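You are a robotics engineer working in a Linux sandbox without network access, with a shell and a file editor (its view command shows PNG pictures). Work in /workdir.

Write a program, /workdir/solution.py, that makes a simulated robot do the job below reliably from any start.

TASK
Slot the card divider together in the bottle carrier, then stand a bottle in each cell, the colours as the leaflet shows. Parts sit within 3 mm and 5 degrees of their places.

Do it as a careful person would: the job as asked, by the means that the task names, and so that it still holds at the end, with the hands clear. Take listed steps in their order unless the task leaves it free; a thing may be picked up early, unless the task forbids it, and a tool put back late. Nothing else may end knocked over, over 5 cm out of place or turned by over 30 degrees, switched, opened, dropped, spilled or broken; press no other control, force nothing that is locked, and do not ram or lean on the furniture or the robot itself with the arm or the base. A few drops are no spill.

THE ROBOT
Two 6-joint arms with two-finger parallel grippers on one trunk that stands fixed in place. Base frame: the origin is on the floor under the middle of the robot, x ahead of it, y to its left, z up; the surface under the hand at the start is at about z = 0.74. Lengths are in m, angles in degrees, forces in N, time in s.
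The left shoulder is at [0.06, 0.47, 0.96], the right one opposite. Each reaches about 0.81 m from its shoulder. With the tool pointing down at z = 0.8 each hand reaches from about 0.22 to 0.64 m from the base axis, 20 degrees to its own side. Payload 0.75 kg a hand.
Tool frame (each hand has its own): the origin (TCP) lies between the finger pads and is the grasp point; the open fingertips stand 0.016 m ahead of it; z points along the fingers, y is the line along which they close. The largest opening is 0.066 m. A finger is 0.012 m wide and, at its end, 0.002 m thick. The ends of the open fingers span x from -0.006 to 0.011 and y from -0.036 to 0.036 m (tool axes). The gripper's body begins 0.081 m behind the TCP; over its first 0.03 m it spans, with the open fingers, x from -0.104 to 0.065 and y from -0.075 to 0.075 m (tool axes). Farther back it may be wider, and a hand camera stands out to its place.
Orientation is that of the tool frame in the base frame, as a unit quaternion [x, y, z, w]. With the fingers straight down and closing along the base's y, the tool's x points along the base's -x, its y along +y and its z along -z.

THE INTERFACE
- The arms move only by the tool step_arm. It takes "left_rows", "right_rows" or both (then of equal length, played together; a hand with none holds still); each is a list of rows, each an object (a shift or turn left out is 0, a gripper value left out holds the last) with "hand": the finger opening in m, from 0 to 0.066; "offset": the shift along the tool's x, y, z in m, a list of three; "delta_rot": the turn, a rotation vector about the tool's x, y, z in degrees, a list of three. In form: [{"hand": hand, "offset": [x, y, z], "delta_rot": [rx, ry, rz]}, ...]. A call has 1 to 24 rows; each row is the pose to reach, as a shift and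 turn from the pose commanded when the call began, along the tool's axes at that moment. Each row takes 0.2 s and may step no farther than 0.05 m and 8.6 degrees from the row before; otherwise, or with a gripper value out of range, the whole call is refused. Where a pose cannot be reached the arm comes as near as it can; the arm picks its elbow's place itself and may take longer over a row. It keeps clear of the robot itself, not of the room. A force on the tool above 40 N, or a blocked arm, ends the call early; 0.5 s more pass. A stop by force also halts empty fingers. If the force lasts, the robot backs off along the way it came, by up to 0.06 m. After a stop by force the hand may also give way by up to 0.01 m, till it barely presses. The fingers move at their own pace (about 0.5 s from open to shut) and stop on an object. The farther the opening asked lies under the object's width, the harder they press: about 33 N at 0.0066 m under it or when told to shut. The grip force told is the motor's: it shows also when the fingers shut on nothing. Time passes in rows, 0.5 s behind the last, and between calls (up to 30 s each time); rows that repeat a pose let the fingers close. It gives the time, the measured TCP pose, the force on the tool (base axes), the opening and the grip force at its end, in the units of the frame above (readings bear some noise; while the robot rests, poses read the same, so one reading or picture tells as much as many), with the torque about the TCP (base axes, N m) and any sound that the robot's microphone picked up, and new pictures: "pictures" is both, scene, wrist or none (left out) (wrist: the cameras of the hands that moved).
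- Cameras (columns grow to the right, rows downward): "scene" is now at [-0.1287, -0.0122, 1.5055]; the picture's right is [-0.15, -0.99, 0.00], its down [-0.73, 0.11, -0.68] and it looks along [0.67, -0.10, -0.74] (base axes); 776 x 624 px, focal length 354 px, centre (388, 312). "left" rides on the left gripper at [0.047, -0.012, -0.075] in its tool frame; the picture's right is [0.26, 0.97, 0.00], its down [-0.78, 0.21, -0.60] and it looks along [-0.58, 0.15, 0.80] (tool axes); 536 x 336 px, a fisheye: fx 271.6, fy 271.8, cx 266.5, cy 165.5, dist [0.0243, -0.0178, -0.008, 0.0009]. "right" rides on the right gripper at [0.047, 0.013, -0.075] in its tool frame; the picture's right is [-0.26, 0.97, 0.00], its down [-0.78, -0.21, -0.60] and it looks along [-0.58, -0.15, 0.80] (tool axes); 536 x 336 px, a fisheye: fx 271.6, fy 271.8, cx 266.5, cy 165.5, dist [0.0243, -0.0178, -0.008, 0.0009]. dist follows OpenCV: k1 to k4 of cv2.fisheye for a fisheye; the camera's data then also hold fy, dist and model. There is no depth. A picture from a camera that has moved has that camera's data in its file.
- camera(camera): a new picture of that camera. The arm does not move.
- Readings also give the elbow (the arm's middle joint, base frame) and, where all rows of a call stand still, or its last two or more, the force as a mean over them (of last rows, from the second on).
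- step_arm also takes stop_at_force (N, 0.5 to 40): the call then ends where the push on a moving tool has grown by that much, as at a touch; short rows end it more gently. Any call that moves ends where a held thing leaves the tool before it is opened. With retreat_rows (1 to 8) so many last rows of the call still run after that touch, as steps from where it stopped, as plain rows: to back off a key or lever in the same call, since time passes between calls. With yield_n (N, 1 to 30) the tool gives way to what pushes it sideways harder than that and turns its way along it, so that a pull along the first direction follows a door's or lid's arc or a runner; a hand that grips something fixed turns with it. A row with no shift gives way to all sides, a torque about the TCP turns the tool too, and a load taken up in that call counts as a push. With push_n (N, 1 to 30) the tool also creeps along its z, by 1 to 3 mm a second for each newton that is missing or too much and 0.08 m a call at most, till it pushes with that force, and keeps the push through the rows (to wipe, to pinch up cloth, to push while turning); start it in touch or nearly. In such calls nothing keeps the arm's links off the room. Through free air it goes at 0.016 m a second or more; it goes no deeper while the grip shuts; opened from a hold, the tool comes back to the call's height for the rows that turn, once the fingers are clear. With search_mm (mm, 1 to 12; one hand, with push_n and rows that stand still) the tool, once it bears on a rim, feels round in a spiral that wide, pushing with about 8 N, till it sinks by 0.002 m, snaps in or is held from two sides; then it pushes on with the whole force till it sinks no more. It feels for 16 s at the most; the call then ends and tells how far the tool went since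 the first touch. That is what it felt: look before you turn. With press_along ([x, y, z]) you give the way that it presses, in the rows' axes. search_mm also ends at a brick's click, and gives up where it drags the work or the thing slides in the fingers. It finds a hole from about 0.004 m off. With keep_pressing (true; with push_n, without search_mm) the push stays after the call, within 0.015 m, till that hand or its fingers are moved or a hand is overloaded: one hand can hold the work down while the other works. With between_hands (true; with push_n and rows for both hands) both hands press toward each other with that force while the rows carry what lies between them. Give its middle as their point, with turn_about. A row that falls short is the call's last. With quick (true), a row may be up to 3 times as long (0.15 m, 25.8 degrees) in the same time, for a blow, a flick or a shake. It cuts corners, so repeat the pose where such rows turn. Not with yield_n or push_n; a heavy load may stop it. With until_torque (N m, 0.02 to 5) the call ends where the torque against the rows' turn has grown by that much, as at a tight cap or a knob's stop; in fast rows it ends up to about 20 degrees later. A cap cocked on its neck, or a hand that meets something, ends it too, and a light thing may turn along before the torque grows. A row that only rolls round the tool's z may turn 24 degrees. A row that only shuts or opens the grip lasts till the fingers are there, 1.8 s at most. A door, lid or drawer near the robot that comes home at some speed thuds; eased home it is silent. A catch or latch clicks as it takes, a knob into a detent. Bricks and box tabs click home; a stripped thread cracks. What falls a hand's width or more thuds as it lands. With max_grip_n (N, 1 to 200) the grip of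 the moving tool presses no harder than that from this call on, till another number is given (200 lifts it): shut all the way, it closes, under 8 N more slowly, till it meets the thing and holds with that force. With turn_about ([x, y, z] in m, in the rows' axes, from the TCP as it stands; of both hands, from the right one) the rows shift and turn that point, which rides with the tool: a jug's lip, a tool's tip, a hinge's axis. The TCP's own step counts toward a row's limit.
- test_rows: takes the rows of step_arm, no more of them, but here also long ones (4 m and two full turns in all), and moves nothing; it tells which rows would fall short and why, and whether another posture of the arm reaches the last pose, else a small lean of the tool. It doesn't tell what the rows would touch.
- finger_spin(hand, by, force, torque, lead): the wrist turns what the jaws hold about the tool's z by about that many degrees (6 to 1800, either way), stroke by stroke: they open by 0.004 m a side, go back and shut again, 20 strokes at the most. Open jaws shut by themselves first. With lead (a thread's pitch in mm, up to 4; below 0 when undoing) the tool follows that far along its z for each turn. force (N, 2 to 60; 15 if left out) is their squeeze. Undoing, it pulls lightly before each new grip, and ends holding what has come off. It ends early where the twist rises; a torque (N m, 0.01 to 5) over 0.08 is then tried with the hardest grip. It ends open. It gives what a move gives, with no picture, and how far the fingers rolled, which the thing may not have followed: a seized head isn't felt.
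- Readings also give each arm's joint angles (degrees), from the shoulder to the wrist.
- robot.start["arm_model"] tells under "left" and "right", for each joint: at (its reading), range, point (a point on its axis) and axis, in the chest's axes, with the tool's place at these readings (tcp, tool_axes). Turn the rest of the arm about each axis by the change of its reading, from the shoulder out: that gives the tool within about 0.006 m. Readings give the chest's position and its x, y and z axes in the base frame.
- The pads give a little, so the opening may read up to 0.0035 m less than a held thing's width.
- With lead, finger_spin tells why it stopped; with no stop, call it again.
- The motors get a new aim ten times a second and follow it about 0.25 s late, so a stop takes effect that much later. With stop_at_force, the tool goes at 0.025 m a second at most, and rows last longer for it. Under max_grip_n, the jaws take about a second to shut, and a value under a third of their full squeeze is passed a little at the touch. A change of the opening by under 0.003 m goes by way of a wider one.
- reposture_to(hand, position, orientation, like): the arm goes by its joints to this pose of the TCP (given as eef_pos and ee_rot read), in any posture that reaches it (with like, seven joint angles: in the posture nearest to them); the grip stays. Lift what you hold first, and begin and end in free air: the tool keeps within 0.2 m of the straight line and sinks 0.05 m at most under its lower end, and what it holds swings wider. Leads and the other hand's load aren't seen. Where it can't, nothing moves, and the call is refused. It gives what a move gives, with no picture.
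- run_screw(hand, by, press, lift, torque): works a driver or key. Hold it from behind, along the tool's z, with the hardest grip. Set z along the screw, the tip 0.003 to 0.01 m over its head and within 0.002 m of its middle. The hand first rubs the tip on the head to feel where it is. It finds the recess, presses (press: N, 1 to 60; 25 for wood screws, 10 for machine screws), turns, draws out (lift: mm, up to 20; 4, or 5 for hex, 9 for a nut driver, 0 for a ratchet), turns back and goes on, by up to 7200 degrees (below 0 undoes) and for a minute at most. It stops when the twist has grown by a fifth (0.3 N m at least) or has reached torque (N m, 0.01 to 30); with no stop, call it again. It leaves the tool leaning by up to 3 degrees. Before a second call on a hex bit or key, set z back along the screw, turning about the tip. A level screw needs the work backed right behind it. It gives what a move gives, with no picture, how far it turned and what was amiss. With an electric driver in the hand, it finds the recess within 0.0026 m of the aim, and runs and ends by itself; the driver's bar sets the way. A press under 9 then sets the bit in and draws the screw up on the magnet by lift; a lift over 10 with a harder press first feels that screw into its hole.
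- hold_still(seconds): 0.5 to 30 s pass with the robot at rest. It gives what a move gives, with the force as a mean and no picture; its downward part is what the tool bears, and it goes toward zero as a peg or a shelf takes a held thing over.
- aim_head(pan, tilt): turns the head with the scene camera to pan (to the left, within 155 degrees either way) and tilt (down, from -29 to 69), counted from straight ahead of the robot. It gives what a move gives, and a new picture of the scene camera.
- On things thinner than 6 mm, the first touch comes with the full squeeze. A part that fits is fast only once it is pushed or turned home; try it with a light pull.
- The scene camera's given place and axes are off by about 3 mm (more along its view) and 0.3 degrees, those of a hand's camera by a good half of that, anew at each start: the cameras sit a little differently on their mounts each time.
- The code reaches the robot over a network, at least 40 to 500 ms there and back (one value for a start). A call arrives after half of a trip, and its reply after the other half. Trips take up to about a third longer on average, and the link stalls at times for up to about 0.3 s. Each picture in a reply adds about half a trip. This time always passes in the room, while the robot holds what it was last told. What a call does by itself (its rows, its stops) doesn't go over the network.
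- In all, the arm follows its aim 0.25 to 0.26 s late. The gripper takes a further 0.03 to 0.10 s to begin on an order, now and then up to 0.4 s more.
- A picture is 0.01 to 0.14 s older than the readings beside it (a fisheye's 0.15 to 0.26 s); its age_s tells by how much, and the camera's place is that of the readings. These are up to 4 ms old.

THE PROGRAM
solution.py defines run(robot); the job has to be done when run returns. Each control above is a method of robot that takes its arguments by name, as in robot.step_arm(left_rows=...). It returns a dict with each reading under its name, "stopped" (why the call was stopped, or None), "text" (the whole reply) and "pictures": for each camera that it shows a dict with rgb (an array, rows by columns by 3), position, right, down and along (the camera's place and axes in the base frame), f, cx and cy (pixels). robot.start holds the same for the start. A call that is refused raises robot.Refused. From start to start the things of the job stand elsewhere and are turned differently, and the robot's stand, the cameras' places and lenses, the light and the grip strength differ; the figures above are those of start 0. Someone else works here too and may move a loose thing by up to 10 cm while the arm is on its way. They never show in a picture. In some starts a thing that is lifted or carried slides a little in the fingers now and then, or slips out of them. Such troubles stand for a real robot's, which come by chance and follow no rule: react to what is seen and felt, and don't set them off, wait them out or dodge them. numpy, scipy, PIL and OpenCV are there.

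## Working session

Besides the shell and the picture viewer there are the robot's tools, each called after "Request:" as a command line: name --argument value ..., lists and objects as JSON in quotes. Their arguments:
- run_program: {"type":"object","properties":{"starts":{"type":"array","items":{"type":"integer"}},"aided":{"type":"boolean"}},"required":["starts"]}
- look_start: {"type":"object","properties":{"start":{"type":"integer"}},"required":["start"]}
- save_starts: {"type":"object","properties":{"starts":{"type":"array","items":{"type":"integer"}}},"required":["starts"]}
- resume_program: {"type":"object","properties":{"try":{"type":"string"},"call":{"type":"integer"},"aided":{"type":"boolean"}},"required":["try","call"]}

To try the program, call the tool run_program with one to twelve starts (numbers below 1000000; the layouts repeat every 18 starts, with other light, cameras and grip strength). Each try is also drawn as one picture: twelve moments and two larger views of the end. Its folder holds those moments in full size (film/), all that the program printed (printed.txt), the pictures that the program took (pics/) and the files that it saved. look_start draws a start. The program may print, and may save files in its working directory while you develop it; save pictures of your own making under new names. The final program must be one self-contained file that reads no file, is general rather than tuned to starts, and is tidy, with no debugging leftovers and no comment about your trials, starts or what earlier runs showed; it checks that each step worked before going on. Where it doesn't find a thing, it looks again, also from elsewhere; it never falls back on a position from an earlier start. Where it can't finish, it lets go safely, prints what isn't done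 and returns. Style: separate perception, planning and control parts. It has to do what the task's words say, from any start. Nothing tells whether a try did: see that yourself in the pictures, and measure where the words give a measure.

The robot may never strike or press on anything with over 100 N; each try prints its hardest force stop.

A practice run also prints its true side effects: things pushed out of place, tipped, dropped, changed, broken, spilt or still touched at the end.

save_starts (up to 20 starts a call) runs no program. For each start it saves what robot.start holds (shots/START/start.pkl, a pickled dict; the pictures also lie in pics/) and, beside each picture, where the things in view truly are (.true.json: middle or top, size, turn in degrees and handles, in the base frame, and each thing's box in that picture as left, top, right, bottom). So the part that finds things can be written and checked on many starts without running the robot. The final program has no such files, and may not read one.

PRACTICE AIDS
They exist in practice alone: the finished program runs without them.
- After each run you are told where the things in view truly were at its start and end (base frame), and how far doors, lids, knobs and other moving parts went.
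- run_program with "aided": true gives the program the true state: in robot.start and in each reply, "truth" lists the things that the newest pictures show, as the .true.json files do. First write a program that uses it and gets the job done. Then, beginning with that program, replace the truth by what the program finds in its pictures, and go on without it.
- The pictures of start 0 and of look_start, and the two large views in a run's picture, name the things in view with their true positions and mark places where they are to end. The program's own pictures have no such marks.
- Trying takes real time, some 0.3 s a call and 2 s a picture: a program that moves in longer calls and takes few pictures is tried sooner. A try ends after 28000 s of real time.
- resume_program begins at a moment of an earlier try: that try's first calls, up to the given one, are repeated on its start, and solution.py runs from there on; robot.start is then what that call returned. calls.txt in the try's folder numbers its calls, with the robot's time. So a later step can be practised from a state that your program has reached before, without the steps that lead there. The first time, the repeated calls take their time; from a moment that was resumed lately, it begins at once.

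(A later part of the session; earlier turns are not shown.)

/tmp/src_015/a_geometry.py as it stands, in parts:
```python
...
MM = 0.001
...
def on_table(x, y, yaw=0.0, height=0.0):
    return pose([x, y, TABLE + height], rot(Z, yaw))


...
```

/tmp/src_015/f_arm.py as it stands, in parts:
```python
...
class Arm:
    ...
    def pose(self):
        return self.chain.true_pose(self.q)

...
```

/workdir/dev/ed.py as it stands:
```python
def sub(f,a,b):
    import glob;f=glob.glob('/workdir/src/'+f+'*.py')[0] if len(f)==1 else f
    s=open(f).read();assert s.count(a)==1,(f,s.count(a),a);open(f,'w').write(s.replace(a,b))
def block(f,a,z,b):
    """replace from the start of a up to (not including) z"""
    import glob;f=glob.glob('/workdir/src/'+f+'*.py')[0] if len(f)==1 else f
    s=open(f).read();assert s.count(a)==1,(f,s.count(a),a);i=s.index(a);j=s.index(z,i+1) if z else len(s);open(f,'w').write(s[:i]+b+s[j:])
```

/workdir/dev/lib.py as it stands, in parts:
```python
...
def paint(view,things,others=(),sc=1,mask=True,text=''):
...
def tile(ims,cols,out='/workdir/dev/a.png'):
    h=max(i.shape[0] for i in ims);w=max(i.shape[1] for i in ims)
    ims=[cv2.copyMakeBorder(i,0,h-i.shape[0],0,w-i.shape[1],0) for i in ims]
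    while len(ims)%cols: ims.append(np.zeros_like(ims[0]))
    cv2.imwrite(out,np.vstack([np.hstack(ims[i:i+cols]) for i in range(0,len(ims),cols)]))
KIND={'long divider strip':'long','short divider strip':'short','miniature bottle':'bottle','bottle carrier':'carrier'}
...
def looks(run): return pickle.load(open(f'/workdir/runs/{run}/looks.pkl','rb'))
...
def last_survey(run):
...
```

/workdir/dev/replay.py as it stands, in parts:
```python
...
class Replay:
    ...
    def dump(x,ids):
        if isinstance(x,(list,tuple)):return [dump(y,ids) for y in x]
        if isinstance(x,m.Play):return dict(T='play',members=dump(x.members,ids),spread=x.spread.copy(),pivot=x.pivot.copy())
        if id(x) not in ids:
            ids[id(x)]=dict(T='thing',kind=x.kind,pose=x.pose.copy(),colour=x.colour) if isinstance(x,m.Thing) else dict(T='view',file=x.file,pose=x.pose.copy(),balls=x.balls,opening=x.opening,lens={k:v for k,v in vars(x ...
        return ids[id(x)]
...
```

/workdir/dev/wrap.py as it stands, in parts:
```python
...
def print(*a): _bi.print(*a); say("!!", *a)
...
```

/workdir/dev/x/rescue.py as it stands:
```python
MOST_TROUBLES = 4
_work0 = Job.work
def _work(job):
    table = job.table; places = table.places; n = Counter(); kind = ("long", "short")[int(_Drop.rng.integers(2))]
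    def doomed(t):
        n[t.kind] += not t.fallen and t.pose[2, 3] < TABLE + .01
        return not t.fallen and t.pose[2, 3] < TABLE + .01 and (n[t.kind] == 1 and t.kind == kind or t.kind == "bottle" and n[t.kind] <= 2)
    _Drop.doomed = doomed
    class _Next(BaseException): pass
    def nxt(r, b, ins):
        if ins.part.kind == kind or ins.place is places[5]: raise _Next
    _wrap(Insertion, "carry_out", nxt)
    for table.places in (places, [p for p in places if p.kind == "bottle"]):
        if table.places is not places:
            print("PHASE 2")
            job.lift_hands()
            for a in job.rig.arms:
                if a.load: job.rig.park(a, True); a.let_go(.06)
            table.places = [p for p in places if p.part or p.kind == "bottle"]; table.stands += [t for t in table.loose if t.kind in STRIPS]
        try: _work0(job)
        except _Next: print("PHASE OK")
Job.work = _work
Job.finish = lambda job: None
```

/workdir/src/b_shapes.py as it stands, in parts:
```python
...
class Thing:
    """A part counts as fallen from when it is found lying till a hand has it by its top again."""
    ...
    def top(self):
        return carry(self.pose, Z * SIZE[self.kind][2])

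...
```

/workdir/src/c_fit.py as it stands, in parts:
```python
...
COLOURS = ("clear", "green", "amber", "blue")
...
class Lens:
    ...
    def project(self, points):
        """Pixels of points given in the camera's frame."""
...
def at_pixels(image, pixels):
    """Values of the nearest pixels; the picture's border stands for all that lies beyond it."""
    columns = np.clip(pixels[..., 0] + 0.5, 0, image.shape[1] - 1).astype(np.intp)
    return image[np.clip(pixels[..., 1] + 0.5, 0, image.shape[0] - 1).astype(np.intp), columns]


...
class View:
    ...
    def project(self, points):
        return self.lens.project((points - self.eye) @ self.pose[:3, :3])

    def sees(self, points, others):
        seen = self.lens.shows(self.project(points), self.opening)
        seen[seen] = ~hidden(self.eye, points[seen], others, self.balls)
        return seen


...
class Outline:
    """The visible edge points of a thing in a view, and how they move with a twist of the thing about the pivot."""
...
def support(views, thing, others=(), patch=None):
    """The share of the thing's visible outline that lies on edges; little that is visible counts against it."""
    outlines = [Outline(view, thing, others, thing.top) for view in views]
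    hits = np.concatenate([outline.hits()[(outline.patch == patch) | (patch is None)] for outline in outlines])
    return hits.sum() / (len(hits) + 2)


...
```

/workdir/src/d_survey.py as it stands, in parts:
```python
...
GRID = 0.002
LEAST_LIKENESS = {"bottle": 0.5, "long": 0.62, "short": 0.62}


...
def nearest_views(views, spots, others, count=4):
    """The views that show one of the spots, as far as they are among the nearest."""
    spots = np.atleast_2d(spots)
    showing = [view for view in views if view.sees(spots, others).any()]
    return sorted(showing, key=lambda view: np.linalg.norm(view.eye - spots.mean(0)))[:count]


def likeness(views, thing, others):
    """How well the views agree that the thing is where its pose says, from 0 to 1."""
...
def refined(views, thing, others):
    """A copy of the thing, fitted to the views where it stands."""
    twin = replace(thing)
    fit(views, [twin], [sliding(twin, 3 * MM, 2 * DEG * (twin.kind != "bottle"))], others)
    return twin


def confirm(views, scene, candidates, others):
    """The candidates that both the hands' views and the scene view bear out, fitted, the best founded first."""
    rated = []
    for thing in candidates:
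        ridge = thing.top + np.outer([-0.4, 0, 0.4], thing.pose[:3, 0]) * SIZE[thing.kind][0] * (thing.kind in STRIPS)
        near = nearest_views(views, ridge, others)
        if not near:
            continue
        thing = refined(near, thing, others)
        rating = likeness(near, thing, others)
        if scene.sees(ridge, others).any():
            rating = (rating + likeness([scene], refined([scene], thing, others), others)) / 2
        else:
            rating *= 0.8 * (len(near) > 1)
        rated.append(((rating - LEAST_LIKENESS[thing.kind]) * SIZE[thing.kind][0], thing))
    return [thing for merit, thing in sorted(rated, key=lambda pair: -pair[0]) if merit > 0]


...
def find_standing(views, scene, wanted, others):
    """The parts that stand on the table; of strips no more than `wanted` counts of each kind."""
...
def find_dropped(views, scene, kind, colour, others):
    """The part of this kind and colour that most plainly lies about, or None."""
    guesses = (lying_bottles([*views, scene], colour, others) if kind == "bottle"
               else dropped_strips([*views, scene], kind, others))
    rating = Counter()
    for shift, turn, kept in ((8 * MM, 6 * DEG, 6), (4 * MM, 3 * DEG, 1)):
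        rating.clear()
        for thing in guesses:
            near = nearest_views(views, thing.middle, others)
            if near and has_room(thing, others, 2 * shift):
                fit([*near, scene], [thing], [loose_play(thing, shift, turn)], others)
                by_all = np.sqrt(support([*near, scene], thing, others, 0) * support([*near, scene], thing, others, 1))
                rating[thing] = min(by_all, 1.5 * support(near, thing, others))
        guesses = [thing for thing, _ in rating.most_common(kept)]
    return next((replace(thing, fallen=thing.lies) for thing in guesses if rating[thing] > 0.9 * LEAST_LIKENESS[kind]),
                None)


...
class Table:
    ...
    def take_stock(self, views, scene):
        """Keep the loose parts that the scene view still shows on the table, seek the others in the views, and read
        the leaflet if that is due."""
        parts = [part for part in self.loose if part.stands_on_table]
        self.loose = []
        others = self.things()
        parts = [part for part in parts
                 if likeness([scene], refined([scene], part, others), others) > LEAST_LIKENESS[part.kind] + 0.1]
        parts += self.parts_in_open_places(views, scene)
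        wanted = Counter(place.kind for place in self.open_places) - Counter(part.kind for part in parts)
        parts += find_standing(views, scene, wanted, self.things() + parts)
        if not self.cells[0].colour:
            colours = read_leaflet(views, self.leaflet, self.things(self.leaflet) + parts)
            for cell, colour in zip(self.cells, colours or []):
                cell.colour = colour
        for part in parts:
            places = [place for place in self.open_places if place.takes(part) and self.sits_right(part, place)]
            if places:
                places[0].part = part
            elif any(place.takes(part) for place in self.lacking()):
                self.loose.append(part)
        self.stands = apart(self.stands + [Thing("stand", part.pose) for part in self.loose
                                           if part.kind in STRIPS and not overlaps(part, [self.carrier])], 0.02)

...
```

```bash
cd /workdir/dev && export OMP_NUM_THREADS=1; cat > /tmp/q.py <<'EOF'
import sys;sys.path.insert(0,'/workdir/dev')
from lib import *
for run in sys.argv[1:]:
    views,others,scene,truth=last_survey(run);t=pickle.load(open(f'/tmp/p8_{run}.pkl','rb'))
    for x in truth:
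        if not any(p.kind==KIND[x['name']] and np.linalg.norm(p.middle-x['centre'])<.016 for p in t.loose+t.seated):
            s=''
            if x['tilt']<3 and x['name'][0]=='m':
                s=[(c,round(float(likeness([scene],refined([scene],Thing('bottle',on_table(*x['centre'][:2]),c),others),others)),2)) for c in COLOURS]
            print(run,x['name'],x['centre'],x['tilt'],x['yaw'],s)
EOF
python /tmp/q.py $(cd ../runs; ls -d 015_*); NEW=1 timeout 500 python p8.py
```

```text
015_start46 short divider strip [0.515, -0.05, 0.787] 0 0.0 
015_start47 miniature bottle [0.485, -0.07, 0.799] 58 -20.0 
015_start47 miniature bottle [0.488, -0.022, 0.815] 0 109.0 [('clear', 0.0), ('green', 0.0), ('amber', 0.78), ('blue', 0.0)]
015_start48 short divider strip [0.465, -0.101, 0.787] 0 0.0 
015_start49 miniature bottle [0.541, 0.125, 0.815] 0 -16.0 [('clear', 0.0), ('green', 0.0), ('amber', 0.4), ('blue', 0.0)]
015_start50 miniature bottle [0.629, 0.077, 0.787] 64 -101.0 
015_start54 short divider strip [0.453, 0.05, 0.828] 32 1.0 
015_start54 miniature bottle [0.491, 0.025, 0.815] 0 25.0 [('clear', 0.0), ('green', 0.0), ('amber', 0.42), ('blue', 0.0)]
015_start57 short divider strip [0.465, -0.001, 0.787] 0 0.0 
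34 long strip    [0.54 0.18 0.74] head -171 | left lean 90 1.6 1.2 take 35 4.7 | left lean 90 1.6 1.2 take 35 4.7 2.0s
34 amber bottle  [ 0.5  -0.25  0.76] head -65 | right lean 90 2.2 1.5 take 35 0.2 | right lean 90 1.3 0.6 take 35 0.2 3.3s
34 clear bottle  [ 0.59 -0.03  0.76] head -155 | NONE | right lean 66 6.6 3.9 take 35 0.3 1.3s
34 lacking short green green blue
35 long strip    [0.68 0.28 0.75] head 1 | left lean 128 9.3 3.8 take 35 0.4 | left lean 128 9.3 3.8 take 35 0.4 2.3s
35 green bottle  [ 0.58 -0.25  0.76] head 28 | right lean 90 2.9 0.6 take 35 0.2 | right lean 90 1.7 0.6 take 35 0.2 4.7s
35 amber bottle  [ 0.62 -0.15  0.76] head 59 | right lean 102 3.7 1.3 take 35 0.2 | right lean 102 3.1 1.9 take 35 0.2 4.3s
35 lacking clear
36 FALSE clear bottle False [ 0.76 -0.55  0.81] [ 225.05 -315.42   -0.  ]
36 short strip   [0.45 0.25 0.76] head 90 | left lean 90 1.8 1.2 take 42 0.6 | left lean 90 1.8 1.2 take 42 0.6 0.9s
36 green bottle  [ 0.59 -0.1   0.76] head -115 | NONE | right lean 66 4.1 2.9 take 42 0.6 1.9s
36 amber bottle  [ 0.32 -0.3   0.76] head -40 | right lean 114 4.1 3.2 take 35 0.2 | right lean 90 1.5 0.6 take 35 0.2 4.0s
36 blue bottle   [ 0.42 -0.26  0.76] head 173 | right lean 90 1.2 0.6 take 35 0.2 | right lean 90 1.2 0.6 take 35 0.2 3.8s
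36 lacking short
37 long strip    [0.63 0.28 0.77] head -1 | left lean 90 0.7 0.2 take 35 0.3 | left lean 90 0.7 0.2 take 35 0.3 1.6s
37 short strip   [0.47 0.32 0.76] head 76 | left lean 71 4.0 2.4 take 35 0.4 | left lean 71 4.0 2.4 take 35 0.4 1.0s
37 short strip   [0.48 0.15 0.75] head 92 | NONE | NONE 0.1s
37 blue bottle   [ 0.63 -0.03  0.76] head 154 | NONE | NONE 0.3s
37 lacking green amber
38 FALSE amber bottle False [ 0.62 -0.31  0.81] [14.18  7.62 -0.  ]
38 long strip    [0.69 0.24 0.75] head 0 | NONE | NONE 0.0s
38 green bottle  [ 0.3  -0.22  0.76] head 69 | right lean 90 1.8 0.6 take 35 0.2 | right lean 90 1.4 1.0 take 35 0.2 3.8s
38 lacking blue
39 FALSE clear bottle False [ 0.76 -0.56  0.81] [ 196.1  -117.06   -0.  ]
39 long strip    [0.58 0.01 0.77] head -145 | right lean 52 7.2 5.0 take 42 5.6 | right lean 52 7.2 5.0 take 42 5.6 1.8s
39 short strip   [0.53 0.18 0.74] head -6 | left lean 100 3.1 1.8 take 42 0.6 | left lean 100 3.1 1.8 take 42 0.6 1.0s
39 blue bottle   [ 0.48 -0.18  0.76] head 165 | right lean 90 1.4 0.6 take 35 0.2 | right lean 90 1.4 0.6 take 35 0.2 4.2s
39 lacking short
40 long strip    [0.55 0.28 0.75] head -180 | left lean 100 3.0 0.4 take 35 0.3 | left lean 100 3.0 0.4 take 35 0.3 2.1s
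40 amber bottle  [ 0.22 -0.41  0.76] head -71 | right lean 78 3.4 2.1 take 35 0.2 | right lean 78 3.4 2.1 take 35 0.2 4.3s
40 clear bottle  [ 0.43 -0.32  0.76] head 4 | right lean 102 3.8 2.2 take 35 0.2 | right lean 90 1.8 0.6 take 35 0.2 4.6s
40 blue bottle   [ 0.62 -0.07  0.76] head -43 | NONE | NONE 0.5s
40 lacking short green
42 short strip   [0.38 0.01 0.74] head -66 | left lean 90 2.1 1.1 take 35 0.4 | left lean 90 2.1 1.1 take 35 0.4 1.7s
42 blue bottle   [ 0.55 -0.02  0.76] head -99 | NONE | NONE 1.0s
42 clear bottle  [ 0.61 -0.32  0.76] head -99 | right lean 90 2.9 1.0 take 35 0.2 | right lean 90 1.7 0.6 take 35 0.2 4.0s
42 lacking short green blue
43 long strip    [0.59 0.12 0.74] head -164 | NONE | NONE 0.1s
43 clear bottle  [ 0.38 -0.25  0.76] head 46 | right lean 102 3.0 0.9 take 35 0.2 | right lean 90 1.8 0.6 take 35 0.2 5.3s
43 lacking blue
44 short strip   [0.44 0.17 0.76] head -32 | left lean 90 1.7 1.2 take 35 0.4 | left lean 90 1.7 1.2 take 35 0.4 1.0s
44 amber bottle  [ 0.61 -0.14  0.76] head 75 | right lean 102 3.2 2.0 take 35 0.2 | right lean 102 3.2 2.0 take 35 0.2 3.6s
44 blue bottle   [ 0.57 -0.29  0.76] head 158 | right lean 90 1.4 0.6 take 35 0.2 | right lean 90 1.4 0.6 take 35 0.2 4.0s
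44 lacking green amber clear
```

```bash
cd /workdir/dev && export OMP_NUM_THREADS=1; cat > /tmp/q2.py <<'EOF'
import sys;sys.path.insert(0,'/workdir/dev')
from lib import *
ims=[]
for run in ('014_start36','014_start39'):
    views,others,scene,truth=last_survey(run);t=pickle.load(open(f'/tmp/p8_{run}.pkl','rb'))
    for p in t.loose:
        if p.colour=='clear' and not p.fallen:
            near=nearest_views(views,p.top,others);ps=refined([scene],p,others)
            print(run,p.pose[:3,3],[(round(float(support([v],p,others,0)),2),round(float(support([v],p,others,1)),2),len(Outline(v,p,others,p.top).pixels)) for v in near],support([scene],ps,others,0),support([scene],ps,others,1),scene.sees(p.top[None],others),(ps.top-p.top)/MM)
            if p.pose[0,3]>.7:
                for v,q in [(v,p) for v in near[:2]]+[(scene,ps)]:
                    ims.append(cv2.getRectSubPix(paint(v,[q],others,4,False),(400,400),tuple(map(float,4*v.project(p.middle)))))
tile(ims,3)
EOF
python /tmp/q2.py
```

```text
014_start36 [ 0.62 -0.01  0.74] [(0.86, 0.55, 21)] 0.8333333 0.71428573 [ True] [ 0.15 -0.6   0.  ]
014_start36 [ 0.76 -0.55  0.74] [(0.69, 0.55, 20)] 0.16666667 0.6666667 [ True] [-1.37  0.59  0.  ]
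014_start39 [ 0.45 -0.33  0.74] [(0.82, 0.8, 17), (0.86, 0.68, 22)] 0.8333333 0.75 [ True] [-0.91 -0.2   0.  ]
014_start39 [ 0.76 -0.56  0.74] [(0.54, 0.58, 21)] 0.34402123 0.5 [ True] [-0.32 -0.22  0.  ]
```

View /workdir/dev/a.png

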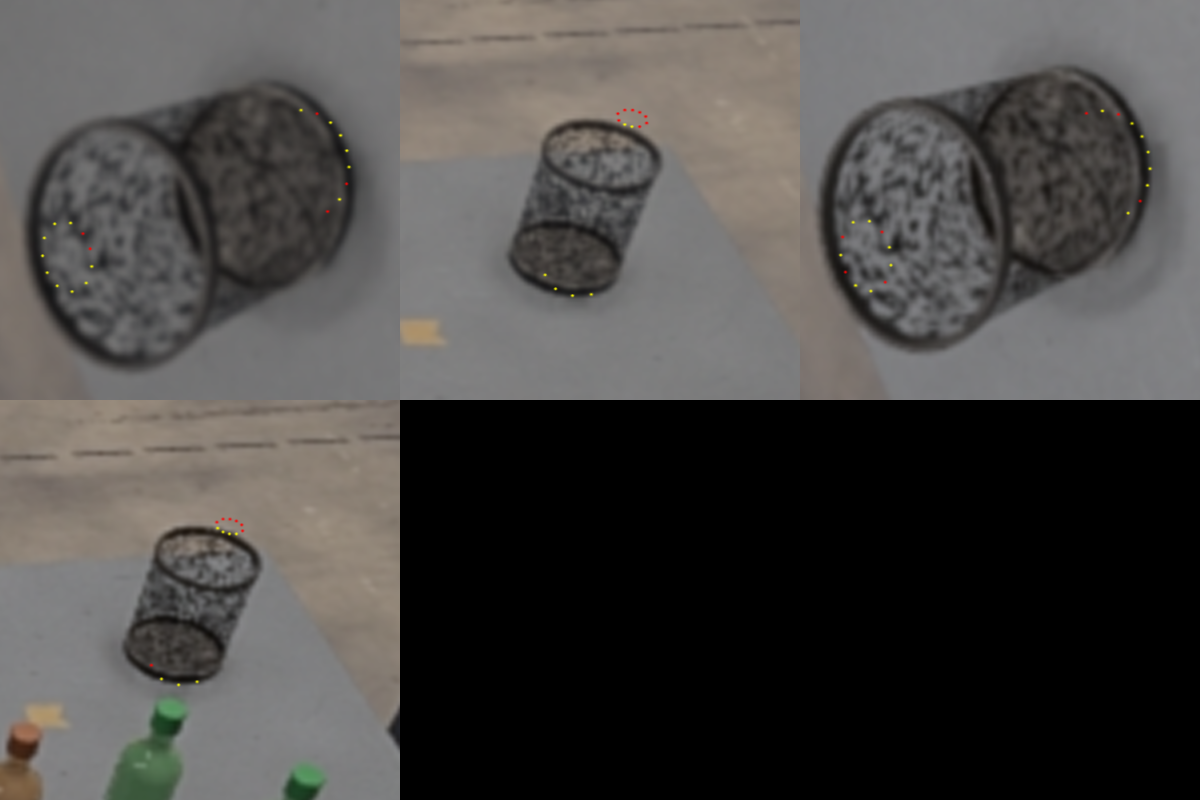

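```bash
cd /workdir/dev && export OMP_NUM_THREADS=1; cat > s9.py <<'EOF'
"""ratings of confirmed bottles, true and false"""
from lib import *
from multiprocessing import Pool
cv2.setNumThreads(1)
def one(run):
    es=[e for e in looks(run) if e['what']=='parts'];out=[]
    for e in es[:1]+es[1:][-1:]:
        views,others,scene,truth=last_survey(f"{run}:{e['n']}")
        found=find_standing(views,scene,Counter(),others)
        for p in found:
            ok=any(t['name'][0]=='m' and np.linalg.norm(p.middle-t['centre'])<.02 for t in truth)
            o=others+[f for f in found if f is not p];near=nearest_views(views,p.top,o)
            if not near:continue
            ps=refined([scene],p,o)
            out.append((run,p.colour,ok,*p.pose[:2,3].round(2),len(near),round(float(likeness(near,p,o)),2),round(float(likeness([scene],ps,o)),2),round(float(support([scene],ps,o,0)),2),round(float(at_pixels(scene.colours,scene.project(ps.top)).mean()),2)))
    return out
if __name__=='__main__':
    with Pool(2) as p:
        R=[r.split('/')[-2] for r in sorted(glob.glob('/workdir/runs/01*/looks.pkl'))]
        A=sum(p.map(one,R),[])
    pickle.dump(A,open('/tmp/s9.pkl','wb'));print(len(A))
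    for a in A:
        if not a[2] or a[6]+a[7]<1.25 or a[7]<.6:print(*a)
    print(sorted(a[-1] for a in A if a[1]=='clear' and a[2])[:10])
EOF
timeout 575 python s9.py
```

```text
513
014_start36 clear False 0.76 -0.55 1 0.68 0.38 0.17 1.12
014_start37 clear False 0.76 -0.56 1 0.68 0.38 0.25 1.08
014_start39 clear False 0.76 -0.56 1 0.61 0.45 0.34 1.14
015_start45 blue True 0.23 -0.06 4 0.82 0.58 0.5 0.93
015_start45 blue True 0.23 -0.06 2 0.85 0.58 0.5 0.92
015_start47 clear False 0.76 -0.59 1 0.6 0.47 0.33 1.13
[1.23, 1.32, 1.33, 1.33, 1.33, 1.5, 1.5, 1.51, 1.51, 1.56]
```

```bash
cd /workdir/dev && python - <<'EOF'
from ed import *
sub('d','''LEAST_LIKENESS = {"bottle": 0.5, "long": 0.62, "short": 0.62}
''','''LEAST_LIKENESS = {"bottle": 0.57, "long": 0.62, "short": 0.62}
LEAST_LIKENESS_DROPPED = {"bottle": 0.45, "long": 0.56, "short": 0.56}
''')
sub('d','''    return next((replace(thing, fallen=thing.lies) for thing in guesses if rating[thing] > 0.9 * LEAST_LIKENESS[kind]),
                None)
''','''    found = [thing for thing in guesses if rating[thing] > LEAST_LIKENESS_DROPPED[kind]]
    return replace(found[0], fallen=found[0].lies) if found else None
''')
sub('d','LEAST_LIKENESS[part.kind] + 0.1]','LEAST_LIKENESS[part.kind]]')
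sub('d','rating *= 0.8 * (len(near) > 1)','rating *= 0.85 * (len(near) > 1)')
EOF
python - <<'EOF'
import pickle,numpy as np
A=pickle.load(open('/tmp/s9.pkl','rb'))
for c in ('clear','green','amber','blue'):
    print(c,np.sort([a[7] for a in A if a[1]==c and a[2]])[:12],np.sort([(a[6]+a[7])/2 for a in A if a[1]==c and a[2]])[:6])
EOF
cd .. && dev/build.sh && OMP_NUM_THREADS=1 python dev/dry.py 3 | tail -3; dev/build.sh dev/x/drop.py dev/x/rescue.py; cat dev/build.sh
```

```text
clear [0.76 0.78 0.8  0.8  0.81 0.82 0.82 0.83 0.83 0.83 0.83 0.83] [0.715 0.77  0.785 0.79  0.795 0.8  ]
green [0.72 0.74 0.74 0.75 0.75 0.76 0.76 0.78 0.78 0.8  0.8  0.8 ] [0.705 0.725 0.74  0.74  0.74  0.745]
amber [0.64 0.67 0.67 0.67 0.7  0.78 0.8  0.81 0.81 0.81 0.81 0.81] [0.655 0.665 0.685 0.69  0.7   0.705]
blue [0.58 0.58 0.72 0.73 0.75 0.75 0.75 0.76 0.76 0.77 0.77 0.78] [0.675 0.68  0.685 0.69  0.695 0.7  ]
2274 solution.py
Done: the divider and all bottles are in place.
3 sim 656 pics 140 calls 345 cpu 54
2317 solution.py
#!/bin/bash
# build.sh [extra dev files]: development build; build.sh final: the plain program
cd /workdir
if [ "$1" = final ]; then cat src/*.py > solution.py; else cat src/*.py dev/wrap.py "$@" > solution.py; fi
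python3 -c "import ast;ast.parse(open('solution.py').read())" && wc -l solution.py
```

Request:
run_program --starts '[58,59,60,61,62,63,64,65,66,67]' --aided true

```text
start 58: the program ran to its end; ended at 1218 s after 502 calls; force stops 0; side effects: mini clear was dropped, not set down; mini brown was dropped, not set down; mini blue was dropped, not set down; picture: runs/016_start58/film.png
truly, at the start (base frame, m): long divider strip middle [0.59, 0.28, 0.781], turned -90.0 degrees; short divider strip middle [0.45, 0.2, 0.781], turned 0.0 degrees; short divider strip middle [0.45, 0.27, 0.781], turned 0.0 degrees; short divider strip middle [0.45, 0.34, 0.781], turned 0.0 degrees; miniature bottle middle [0.299, -0.018, 0.809], turned -102.0 degrees; miniature bottle middle [0.313, -0.328, 0.809], turned 128.0 degrees; miniature bottle middle [0.435, -0.36, 0.809], turned 16.0 degrees; miniature bottle middle [0.426, -0.251, 0.809], turned 110.0 degrees; miniature bottle middle [0.212, -0.419, 0.809], turned -114.0 degrees; miniature bottle middle [0.512, -0.224, 0.809], turned 56.0 degrees; miniature bottle middle [0.591, -0.222, 0.809], turned 41.0 degrees; miniature bottle middle [0.601, -0.087, 0.809], turned -92.0 degrees; bottle carrier middle [0.465, 0.0, 0.769], turned -90.0 degrees
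truly, at the end (base frame, m): long divider strip middle [0.464, 0.0, 0.787], turned -90.0 degrees; short divider strip middle [0.45, 0.2, 0.781], turned 0.0 degrees; short divider strip middle [0.45, 0.27, 0.781], turned 0.0 degrees; short divider strip middle [0.45, 0.34, 0.781], turned 0.0 degrees; miniature bottle middle [0.268, -0.178, 0.809], turned 157.0 degrees; miniature bottle middle [0.313, -0.328, 0.809], turned 128.0 degrees; miniature bottle middle [0.49, -0.024, 0.815], turned 6.0 degrees; miniature bottle middle [0.426, -0.251, 0.809], turned 110.0 degrees; miniature bottle middle [0.489, 0.026, 0.815], turned -133.0 degrees; miniature bottle middle [0.524, -0.137, 0.811], turned 51.0 degrees; miniature bottle middle [0.631, -0.205, 0.809], turned 149.0 degrees; miniature bottle middle [0.601, -0.087, 0.809], turned -92.0 degrees; bottle carrier middle [0.465, 0.0, 0.769], turned -90.0 degrees; leaflet middle [0.8, -0.075, 0.873], turned -89.0 degrees
Trouble: the right arm stopped: dev drop.
Trouble: no way to fill the middle slot.
Trouble: no way to fill the middle slot.
Trouble: no way to fill the middle slot.
Trouble: no way to fill the middle slot.
PHASE 2
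Trouble: the right arm stopped: dev drop.
Trouble: no part found for the front cell 3.
PHASE OK

start 59: the program ran to its end; ended at 581 s after 291 calls; force stops 0; side effects: mini brown was dropped, not set down; mini green was dropped, not set down; picture: runs/016_start59/film.png
truly, at the start (base frame, m): long divider strip middle [0.69, 0.33, 0.781], turned -90.0 degrees; short divider strip middle [0.55, 0.25, 0.781], turned 0.0 degrees; short divider strip middle [0.55, 0.32, 0.781], turned 0.0 degrees; short divider strip middle [0.55, 0.39, 0.781], turned 0.0 degrees; miniature bottle middle [0.42, -0.082, 0.809], turned 140.0 degrees; miniature bottle middle [0.716, -0.059, 0.809], turned -24.0 degrees; miniature bottle middle [0.618, -0.307, 0.809], turned 81.0 degrees; miniature bottle middle [0.47, -0.24, 0.809], turned -164.0 degrees; miniature bottle middle [0.526, -0.149, 0.809], turned -125.0 degrees; miniature bottle middle [0.392, -0.191, 0.809], turned 89.0 degrees; miniature bottle middle [0.48, -0.422, 0.809], turned 13.0 degrees; miniature bottle middle [0.794, -0.309, 0.809], turned -161.0 degrees; bottle carrier middle [0.565, 0.05, 0.769], turned -90.0 degrees
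truly, at the end (base frame, m): long divider strip middle [0.69, 0.33, 0.781], turned -90.0 degrees; short divider strip middle [0.55, 0.25, 0.781], turned 0.0 degrees; short divider strip middle [0.55, 0.32, 0.781], turned 0.0 degrees; short divider strip middle [0.55, 0.39, 0.781], turned 0.0 degrees; miniature bottle middle [0.42, -0.082, 0.809], turned 140.0 degrees; miniature bottle middle [0.716, -0.059, 0.809], turned -24.0 degrees; miniature bottle middle [0.638, -0.231, 0.809], turned 79.0 degrees; miniature bottle middle [0.589, 0.025, 0.815], turned 136.0 degrees; miniature bottle middle [0.59, 0.075, 0.815], turned 150.0 degrees; miniature bottle middle [0.392, -0.191, 0.809], turned 89.0 degrees; miniature bottle middle [0.48, -0.422, 0.809], turned 13.0 degrees; miniature bottle middle [0.794, -0.309, 0.809], turned -161.0 degrees; bottle carrier middle [0.565, 0.05, 0.769], turned -90.0 degrees; leaflet middle [0.869, 0.053, 0.873], turned -92.0 degrees
Trouble: the right arm stopped: dev drop.
Trouble: the left arm has no free way.
Trouble: the left arm has no free way.
Trouble: the left arm has no free way.
Trouble: the left arm has no free way.
PHASE 2
Trouble: the right arm stopped: dev drop.
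PHASE OK

start 60: the program ran to its end; ended at 729 s after 339 calls; force stops 0; side effects: none; picture: runs/016_start60/film.png
truly, at the start (base frame, m): long divider strip middle [0.69, 0.28, 0.781], turned -90.0 degrees; short divider strip middle [0.55, 0.2, 0.781], turned 0.0 degrees; short divider strip middle [0.55, 0.27, 0.781], turned 0.0 degrees; short divider strip middle [0.55, 0.34, 0.781], turned 0.0 degrees; miniature bottle middle [0.556, -0.206, 0.809], turned -174.0 degrees; miniature bottle middle [0.616, -0.328, 0.809], turned -87.0 degrees; miniature bottle middle [0.671, -0.222, 0.809], turned -26.0 degrees; miniature bottle middle [0.436, -0.442, 0.809], turned 102.0 degrees; miniature bottle middle [0.511, -0.284, 0.809], turned 70.0 degrees; miniature bottle middle [0.615, -0.418, 0.809], turned 66.0 degrees; miniature bottle middle [0.4, -0.188, 0.809], turned 161.0 degrees; miniature bottle middle [0.485, 0.152, 0.809], turned -35.0 degrees; bottle carrier middle [0.565, 0.0, 0.769], turned -90.0 degrees
truly, at the end (base frame, m): long divider strip middle [0.564, 0.0, 0.787], turned 90.0 degrees; short divider strip middle [0.55, 0.2, 0.781], turned 0.0 degrees; short divider strip middle [0.55, 0.27, 0.781], turned 0.0 degrees; short divider strip middle [0.55, 0.34, 0.781], turned 0.0 degrees; miniature bottle middle [0.515, -0.137, 0.811], turned -161.0 degrees; miniature bottle middle [0.616, -0.328, 0.809], turned -87.0 degrees; miniature bottle middle [0.671, -0.222, 0.809], turned -26.0 degrees; miniature bottle middle [0.591, -0.025, 0.815], turned 174.0 degrees; miniature bottle middle [0.589, 0.023, 0.815], turned 158.0 degrees; miniature bottle middle [0.615, -0.418, 0.809], turned 66.0 degrees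; miniature bottle middle [0.4, -0.188, 0.809], turned 161.0 degrees; miniature bottle middle [0.485, 0.152, 0.809], turned -35.0 degrees; bottle carrier middle [0.565, -0.001, 0.769], turned -90.0 degrees; leaflet middle [0.835, 0.077, 0.873], turned -88.0 degrees
Trouble: the right arm stopped: dev drop.
Trouble: the left arm stopped: dev drop.
PHASE OK
PHASE 2
Trouble: the right arm stopped: dev drop.
PHASE OK

start 61: the program ran to its end; ended at 878 s after 413 calls; force stops 0; side effects: none; picture: runs/016_start61/film.png
truly, at the start (base frame, m): long divider strip middle [0.64, 0.23, 0.781], turned -90.0 degrees; short divider strip middle [0.5, 0.15, 0.781], turned 0.0 degrees; short divider strip middle [0.5, 0.22, 0.781], turned 0.0 degrees; short divider strip middle [0.5, 0.29, 0.781], turned 0.0 degrees; miniature bottle middle [0.249, -0.348, 0.809], turned -130.0 degrees; miniature bottle middle [0.572, -0.562, 0.809], turned 137.0 degrees; miniature bottle middle [0.324, -0.54, 0.809], turned 123.0 degrees; miniature bottle middle [0.626, -0.171, 0.809], turned -13.0 degrees; miniature bottle middle [0.391, -0.132, 0.809], turned -117.0 degrees; miniature bottle middle [0.595, -0.369, 0.809], turned -168.0 degrees; miniature bottle middle [0.448, -0.258, 0.809], turned 130.0 degrees; miniature bottle middle [0.305, -0.227, 0.809], turned -77.0 degrees; bottle carrier middle [0.515, -0.05, 0.769], turned -90.0 degrees
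truly, at the end (base frame, m): long divider strip middle [0.515, -0.051, 0.787], turned -90.0 degrees; short divider strip middle [0.515, -0.05, 0.787], turned 0.0 degrees; short divider strip middle [0.5, 0.22, 0.781], turned 0.0 degrees; short divider strip middle [0.5, 0.29, 0.781], turned 0.0 degrees; miniature bottle middle [0.249, -0.348, 0.809], turned -130.0 degrees; miniature bottle middle [0.572, -0.562, 0.809], turned 137.0 degrees; miniature bottle middle [0.542, -0.075, 0.815], turned 143.0 degrees; miniature bottle middle [0.626, -0.171, 0.809], turned -14.0 degrees; miniature bottle middle [0.645, -0.021, 0.761], turned 149.0 degrees; miniature bottle middle [0.541, -0.026, 0.815], turned 165.0 degrees; miniature bottle middle [0.448, -0.258, 0.809], turned 130.0 degrees; miniature bottle middle [0.305, -0.227, 0.809], turned -77.0 degrees; bottle carrier middle [0.516, -0.051, 0.769], turned -90.0 degrees; leaflet middle [0.786, -0.048, 0.873], turned -85.0 degrees
Trouble: the left arm stopped: dev drop.
PHASE OK
PHASE 2
Trouble: the right arm stopped: dev drop.
Trouble: the right arm stopped: dev drop.
PHASE OK

start 62: the program ran to its end; ended at 596 s after 309 calls; force stops 0; side effects: none; picture: runs/016_start62/film.png
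truly, at the start (base frame, m): long divider strip middle [0.59, 0.18, 0.781], turned -90.0 degrees; short divider strip middle [0.45, 0.1, 0.781], turned 0.0 degrees; short divider strip middle [0.45, 0.17, 0.781], turned 0.0 degrees; short divider strip middle [0.45, 0.24, 0.781], turned 0.0 degrees; miniature bottle middle [0.285, -0.098, 0.809], turned 90.0 degrees; miniature bottle middle [0.357, -0.344, 0.809], turned -5.0 degrees; miniature bottle middle [0.553, -0.518, 0.809], turned 11.0 degrees; miniature bottle middle [0.587, -0.322, 0.809], turned -165.0 degrees; miniature bottle middle [0.591, -0.238, 0.809], turned 85.0 degrees; miniature bottle middle [0.462, -0.426, 0.809], turned -119.0 degrees; miniature bottle middle [0.713, -0.407, 0.809], turned -46.0 degrees; miniature bottle middle [0.354, 0.022, 0.809], turned 102.0 degrees; bottle carrier middle [0.465, -0.1, 0.769], turned -90.0 degrees
truly, at the end (base frame, m): long divider strip middle [0.465, -0.098, 0.787], turned 90.0 degrees; short divider strip middle [0.45, 0.1, 0.781], turned 0.0 degrees; short divider strip middle [0.45, 0.17, 0.781], turned 0.0 degrees; short divider strip middle [0.45, 0.24, 0.781], turned 0.0 degrees; miniature bottle middle [0.285, -0.098, 0.809], turned 90.0 degrees; miniature bottle middle [0.357, -0.344, 0.809], turned -5.0 degrees; miniature bottle middle [0.49, -0.121, 0.815], turned 52.0 degrees; miniature bottle middle [0.587, -0.322, 0.809], turned -165.0 degrees; miniature bottle middle [0.489, -0.074, 0.815], turned 105.0 degrees; miniature bottle middle [0.462, -0.426, 0.809], turned -119.0 degrees; miniature bottle middle [0.713, -0.407, 0.809], turned -46.0 degrees; miniature bottle middle [0.354, 0.022, 0.809], turned 102.0 degrees; bottle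 carrier middle [0.465, -0.098, 0.769], turned -90.0 degrees; leaflet middle [0.776, -0.142, 0.873], turned -89.0 degrees
Trouble: the left arm stopped: dev drop.
PHASE OK
PHASE 2
Trouble: the right arm stopped: dev drop.
Trouble: the right arm stopped: dev drop.
PHASE OK

start 63: the program ran to its end; ended at 835 s after 397 calls; force stops 0; side effects: none; picture: runs/016_start63/film.png
truly, at the start (base frame, m): long divider strip middle [0.59, 0.38, 0.781], turned -90.0 degrees; short divider strip middle [0.45, 0.3, 0.781], turned 0.0 degrees; short divider strip middle [0.45, 0.37, 0.781], turned 0.0 degrees; short divider strip middle [0.45, 0.44, 0.781], turned 0.0 degrees; miniature bottle middle [0.243, -0.149, 0.809], turned 91.0 degrees; miniature bottle middle [0.332, 0.09, 0.809], turned -131.0 degrees; miniature bottle middle [0.711, -0.323, 0.809], turned -35.0 degrees; miniature bottle middle [0.59, -0.088, 0.809], turned -14.0 degrees; miniature bottle middle [0.543, -0.153, 0.809], turned 178.0 degrees; miniature bottle middle [0.498, -0.399, 0.809], turned -157.0 degrees; miniature bottle middle [0.234, -0.062, 0.809], turned 81.0 degrees; miniature bottle middle [0.682, -0.142, 0.809], turned -118.0 degrees; bottle carrier middle [0.465, 0.1, 0.769], turned -90.0 degrees
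truly, at the end (base frame, m): long divider strip middle [0.465, 0.103, 0.787], turned -91.0 degrees; short divider strip middle [0.597, 0.104, 0.741], turned 97.0 degrees; short divider strip middle [0.465, 0.103, 0.787], turned 179.0 degrees; short divider strip middle [0.45, 0.44, 0.781], turned 0.0 degrees; miniature bottle middle [0.243, -0.149, 0.809], turned 91.0 degrees; miniature bottle middle [0.323, -0.115, 0.809], turned 42.0 degrees; miniature bottle middle [0.491, 0.077, 0.815], turned 13.0 degrees; miniature bottle middle [0.59, -0.088, 0.809], turned -14.0 degrees; miniature bottle middle [0.49, 0.126, 0.815], turned 155.0 degrees; miniature bottle middle [0.498, -0.399, 0.809], turned -157.0 degrees; miniature bottle middle [0.234, -0.062, 0.809], turned 81.0 degrees; miniature bottle middle [0.682, -0.142, 0.809], turned -118.0 degrees; bottle carrier middle [0.465, 0.103, 0.769], turned -91.0 degrees; leaflet middle [0.787, 0.125, 0.873], turned -94.0 degrees
Trouble: the right arm stopped: dev drop.
Trouble: the left arm stopped: dev drop.
PHASE OK
PHASE 2
Trouble: the right arm stopped: dev drop.
PHASE OK

start 64: the program ran to its end; ended at 1324 s after 540 calls; force stops 0; side effects: none; picture: runs/016_start64/film.png
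truly, at the start (base frame, m): long divider strip middle [0.64, 0.23, 0.781], turned -90.0 degrees; short divider strip middle [0.5, 0.15, 0.781], turned 0.0 degrees; short divider strip middle [0.5, 0.22, 0.781], turned 0.0 degrees; short divider strip middle [0.5, 0.29, 0.781], turned 0.0 degrees; miniature bottle middle [0.549, -0.342, 0.809], turned -122.0 degrees; miniature bottle middle [0.638, -0.557, 0.809], turned 147.0 degrees; miniature bottle middle [0.397, -0.512, 0.809], turned -106.0 degrees; miniature bottle middle [0.642, -0.232, 0.809], turned 165.0 degrees; miniature bottle middle [0.686, -0.109, 0.809], turned 98.0 degrees; miniature bottle middle [0.508, -0.427, 0.809], turned 166.0 degrees; miniature bottle middle [0.382, -0.351, 0.809], turned -114.0 degrees; miniature bottle middle [0.426, -0.208, 0.809], turned 79.0 degrees; bottle carrier middle [0.515, -0.05, 0.769], turned -90.0 degrees
truly, at the end (base frame, m): long divider strip middle [0.685, 0.23, 0.752], turned -90.0 degrees; short divider strip middle [0.5, 0.15, 0.781], turned 0.0 degrees; short divider strip middle [0.5, 0.22, 0.781], turned 0.0 degrees; short divider strip middle [0.5, 0.29, 0.781], turned 0.0 degrees; miniature bottle middle [0.549, -0.342, 0.809], turned -122.0 degrees; miniature bottle middle [0.638, -0.557, 0.809], turned 147.0 degrees; miniature bottle middle [0.54, -0.075, 0.815], turned -99.0 degrees; miniature bottle middle [0.642, -0.232, 0.809], turned 165.0 degrees; miniature bottle middle [0.538, -0.025, 0.815], turned 79.0 degrees; miniature bottle middle [0.508, -0.427, 0.809], turned 166.0 degrees; miniature bottle middle [0.382, -0.351, 0.809], turned -114.0 degrees; miniature bottle middle [0.426, -0.208, 0.809], turned 79.0 degrees; bottle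 carrier middle [0.515, -0.05, 0.769], turned -90.0 degrees; leaflet middle [0.846, -0.046, 0.873], turned -90.0 degrees
Trouble: the left arm stopped: dev drop.
Trouble: no way to fill the long grooves.
Trouble: no way to fill the long grooves.
Trouble: no way to fill the long grooves.
Trouble: no way to fill the long grooves.
PHASE 2
Trouble: the right arm stopped: dev drop.
Trouble: the right arm stopped: dev drop.
Trouble: no part found for the front cell 3.
Trouble: no part found for the front cell 3.
PHASE OK

start 65: the program ran to its end; ended at 1507 s after 605 calls; force stops 0; side effects: none; picture: runs/016_start65/film.png
truly, at the start (base frame, m): long divider strip middle [0.59, 0.23, 0.781], turned -90.0 degrees; short divider strip middle [0.45, 0.15, 0.781], turned 0.0 degrees; short divider strip middle [0.45, 0.22, 0.781], turned 0.0 degrees; short divider strip middle [0.45, 0.29, 0.781], turned 0.0 degrees; miniature bottle middle [0.625, -0.108, 0.809], turned 23.0 degrees; miniature bottle middle [0.538, -0.373, 0.809], turned 23.0 degrees; miniature bottle middle [0.292, -0.325, 0.809], turned 51.0 degrees; miniature bottle middle [0.402, -0.296, 0.809], turned -82.0 degrees; miniature bottle middle [0.628, -0.335, 0.809], turned -32.0 degrees; miniature bottle middle [0.476, -0.507, 0.809], turned 175.0 degrees; miniature bottle middle [0.294, -0.13, 0.809], turned -30.0 degrees; miniature bottle middle [0.28, -0.023, 0.809], turned -99.0 degrees; bottle carrier middle [0.465, -0.05, 0.769], turned -90.0 degrees
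truly, at the end (base frame, m): long divider strip middle [0.466, -0.051, 0.787], turned -90.0 degrees; short divider strip middle [0.505, 0.073, 0.773], turned -1.0 degrees; short divider strip middle [0.466, -0.051, 0.787], turned 0.0 degrees; short divider strip middle [0.45, 0.29, 0.781], turned 0.0 degrees; miniature bottle middle [0.625, -0.108, 0.809], turned 23.0 degrees; miniature bottle middle [0.538, -0.373, 0.809], turned 23.0 degrees; miniature bottle middle [0.491, -0.077, 0.815], turned 40.0 degrees; miniature bottle middle [0.402, -0.296, 0.809], turned -82.0 degrees; miniature bottle middle [0.588, -0.057, 0.762], turned -13.0 degrees; miniature bottle middle [0.49, -0.026, 0.815], turned -104.0 degrees; miniature bottle middle [0.294, -0.13, 0.809], turned -30.0 degrees; miniature bottle middle [0.594, -0.454, 0.809], turned 114.0 degrees; bottle carrier middle [0.466, -0.051, 0.769], turned -90.0 degrees; leaflet middle [0.79, -0.107, 0.873], turned -86.0 degrees
Trouble: the right arm stopped: dev drop.
Trouble: the left arm stopped: dev drop.
Trouble: no part found for the left slot.
Trouble: no part found for the left slot.
PHASE OK
PHASE 2
Trouble: the right arm stopped: dev drop.
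PHASE OK

start 66: the program ran to its end; ended at 623 s after 309 calls; force stops 0; side effects: none; picture: runs/016_start66/film.png
truly, at the start (base frame, m): long divider strip middle [0.59, 0.18, 0.781], turned -90.0 degrees; short divider strip middle [0.45, 0.1, 0.781], turned 0.0 degrees; short divider strip middle [0.45, 0.17, 0.781], turned 0.0 degrees; short divider strip middle [0.45, 0.24, 0.781], turned 0.0 degrees; miniature bottle middle [0.318, -0.138, 0.809], turned 109.0 degrees; miniature bottle middle [0.469, -0.487, 0.809], turned 38.0 degrees; miniature bottle middle [0.332, -0.494, 0.809], turned -61.0 degrees; miniature bottle middle [0.421, -0.262, 0.809], turned 146.0 degrees; miniature bottle middle [0.453, -0.374, 0.809], turned -11.0 degrees; miniature bottle middle [0.596, -0.232, 0.809], turned -65.0 degrees; miniature bottle middle [0.601, -0.402, 0.809], turned -141.0 degrees; miniature bottle middle [0.607, -0.038, 0.809], turned -108.0 degrees; bottle carrier middle [0.465, -0.1, 0.769], turned -90.0 degrees
truly, at the end (base frame, m): long divider strip middle [0.465, -0.1, 0.787], turned -90.0 degrees; short divider strip middle [0.45, 0.1, 0.781], turned 0.0 degrees; short divider strip middle [0.45, 0.17, 0.781], turned 0.0 degrees; short divider strip middle [0.45, 0.24, 0.781], turned 0.0 degrees; miniature bottle middle [0.317, -0.14, 0.809], turned 110.0 degrees; miniature bottle middle [0.469, -0.487, 0.809], turned 38.0 degrees; miniature bottle middle [0.491, -0.125, 0.815], turned -32.0 degrees; miniature bottle middle [0.421, -0.262, 0.809], turned 146.0 degrees; miniature bottle middle [0.491, -0.075, 0.815], turned 40.0 degrees; miniature bottle middle [0.35, -0.112, 0.762], turned 33.0 degrees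; miniature bottle middle [0.601, -0.402, 0.809], turned -141.0 degrees; miniature bottle middle [0.607, -0.038, 0.809], turned -108.0 degrees; bottle carrier middle [0.465, -0.101, 0.769], turned -90.0 degrees; leaflet middle [0.801, -0.074, 0.873], turned -90.0 degrees
Trouble: the left arm stopped: dev drop.
PHASE OK
PHASE 2
Trouble: the right arm stopped: dev drop.
Trouble: the right arm stopped: dev drop.
PHASE OK

start 67: the program ran to its end; ended at 1232 s after 499 calls; force stops 0; side effects: none; picture: runs/016_start67/film.png
truly, at the start (base frame, m): long divider strip middle [0.64, 0.38, 0.781], turned -90.0 degrees; short divider strip middle [0.5, 0.3, 0.781], turned 0.0 degrees; short divider strip middle [0.5, 0.37, 0.781], turned 0.0 degrees; short divider strip middle [0.5, 0.44, 0.781], turned 0.0 degrees; miniature bottle middle [0.415, 0.101, 0.809], turned 143.0 degrees; miniature bottle middle [0.753, -0.213, 0.809], turned 56.0 degrees; miniature bottle middle [0.467, -0.29, 0.809], turned 3.0 degrees; miniature bottle middle [0.613, -0.043, 0.809], turned 114.0 degrees; miniature bottle middle [0.534, -0.143, 0.809], turned 64.0 degrees; miniature bottle middle [0.464, -0.377, 0.809], turned 108.0 degrees; miniature bottle middle [0.7, -0.385, 0.809], turned 142.0 degrees; miniature bottle middle [0.292, -0.185, 0.809], turned 18.0 degrees; bottle carrier middle [0.515, 0.1, 0.769], turned -90.0 degrees
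truly, at the end (base frame, m): long divider strip middle [0.517, 0.102, 0.787], turned -90.0 degrees; short divider strip middle [0.523, 0.26, 0.753], turned -1.0 degrees; short divider strip middle [0.516, 0.102, 0.787], turned 179.0 degrees; short divider strip middle [0.5, 0.44, 0.781], turned 0.0 degrees; miniature bottle middle [0.415, 0.101, 0.809], turned 143.0 degrees; miniature bottle middle [0.753, -0.213, 0.809], turned 56.0 degrees; miniature bottle middle [0.467, -0.29, 0.809], turned 3.0 degrees; miniature bottle middle [0.613, -0.043, 0.809], turned 114.0 degrees; miniature bottle middle [0.432, 0.047, 0.786], turned 123.0 degrees; miniature bottle middle [0.464, -0.377, 0.809], turned 108.0 degrees; miniature bottle middle [0.7, -0.385, 0.809], turned 142.0 degrees; miniature bottle middle [0.292, -0.185, 0.809], turned 18.0 degrees; bottle carrier middle [0.516, 0.101, 0.769], turned -90.0 degrees; leaflet middle [0.8, 0.198, 0.873], turned -84.0 degrees
Trouble: the left arm stopped: dev drop.
PHASE OK
PHASE 2
Trouble: the right arm stopped: dev drop.
Trouble: the right arm stopped: dev drop.
Trouble: no part found for the front cell 3.
Trouble: no part found for the front cell 3.
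Trouble: no part found for the front cell 3.
```

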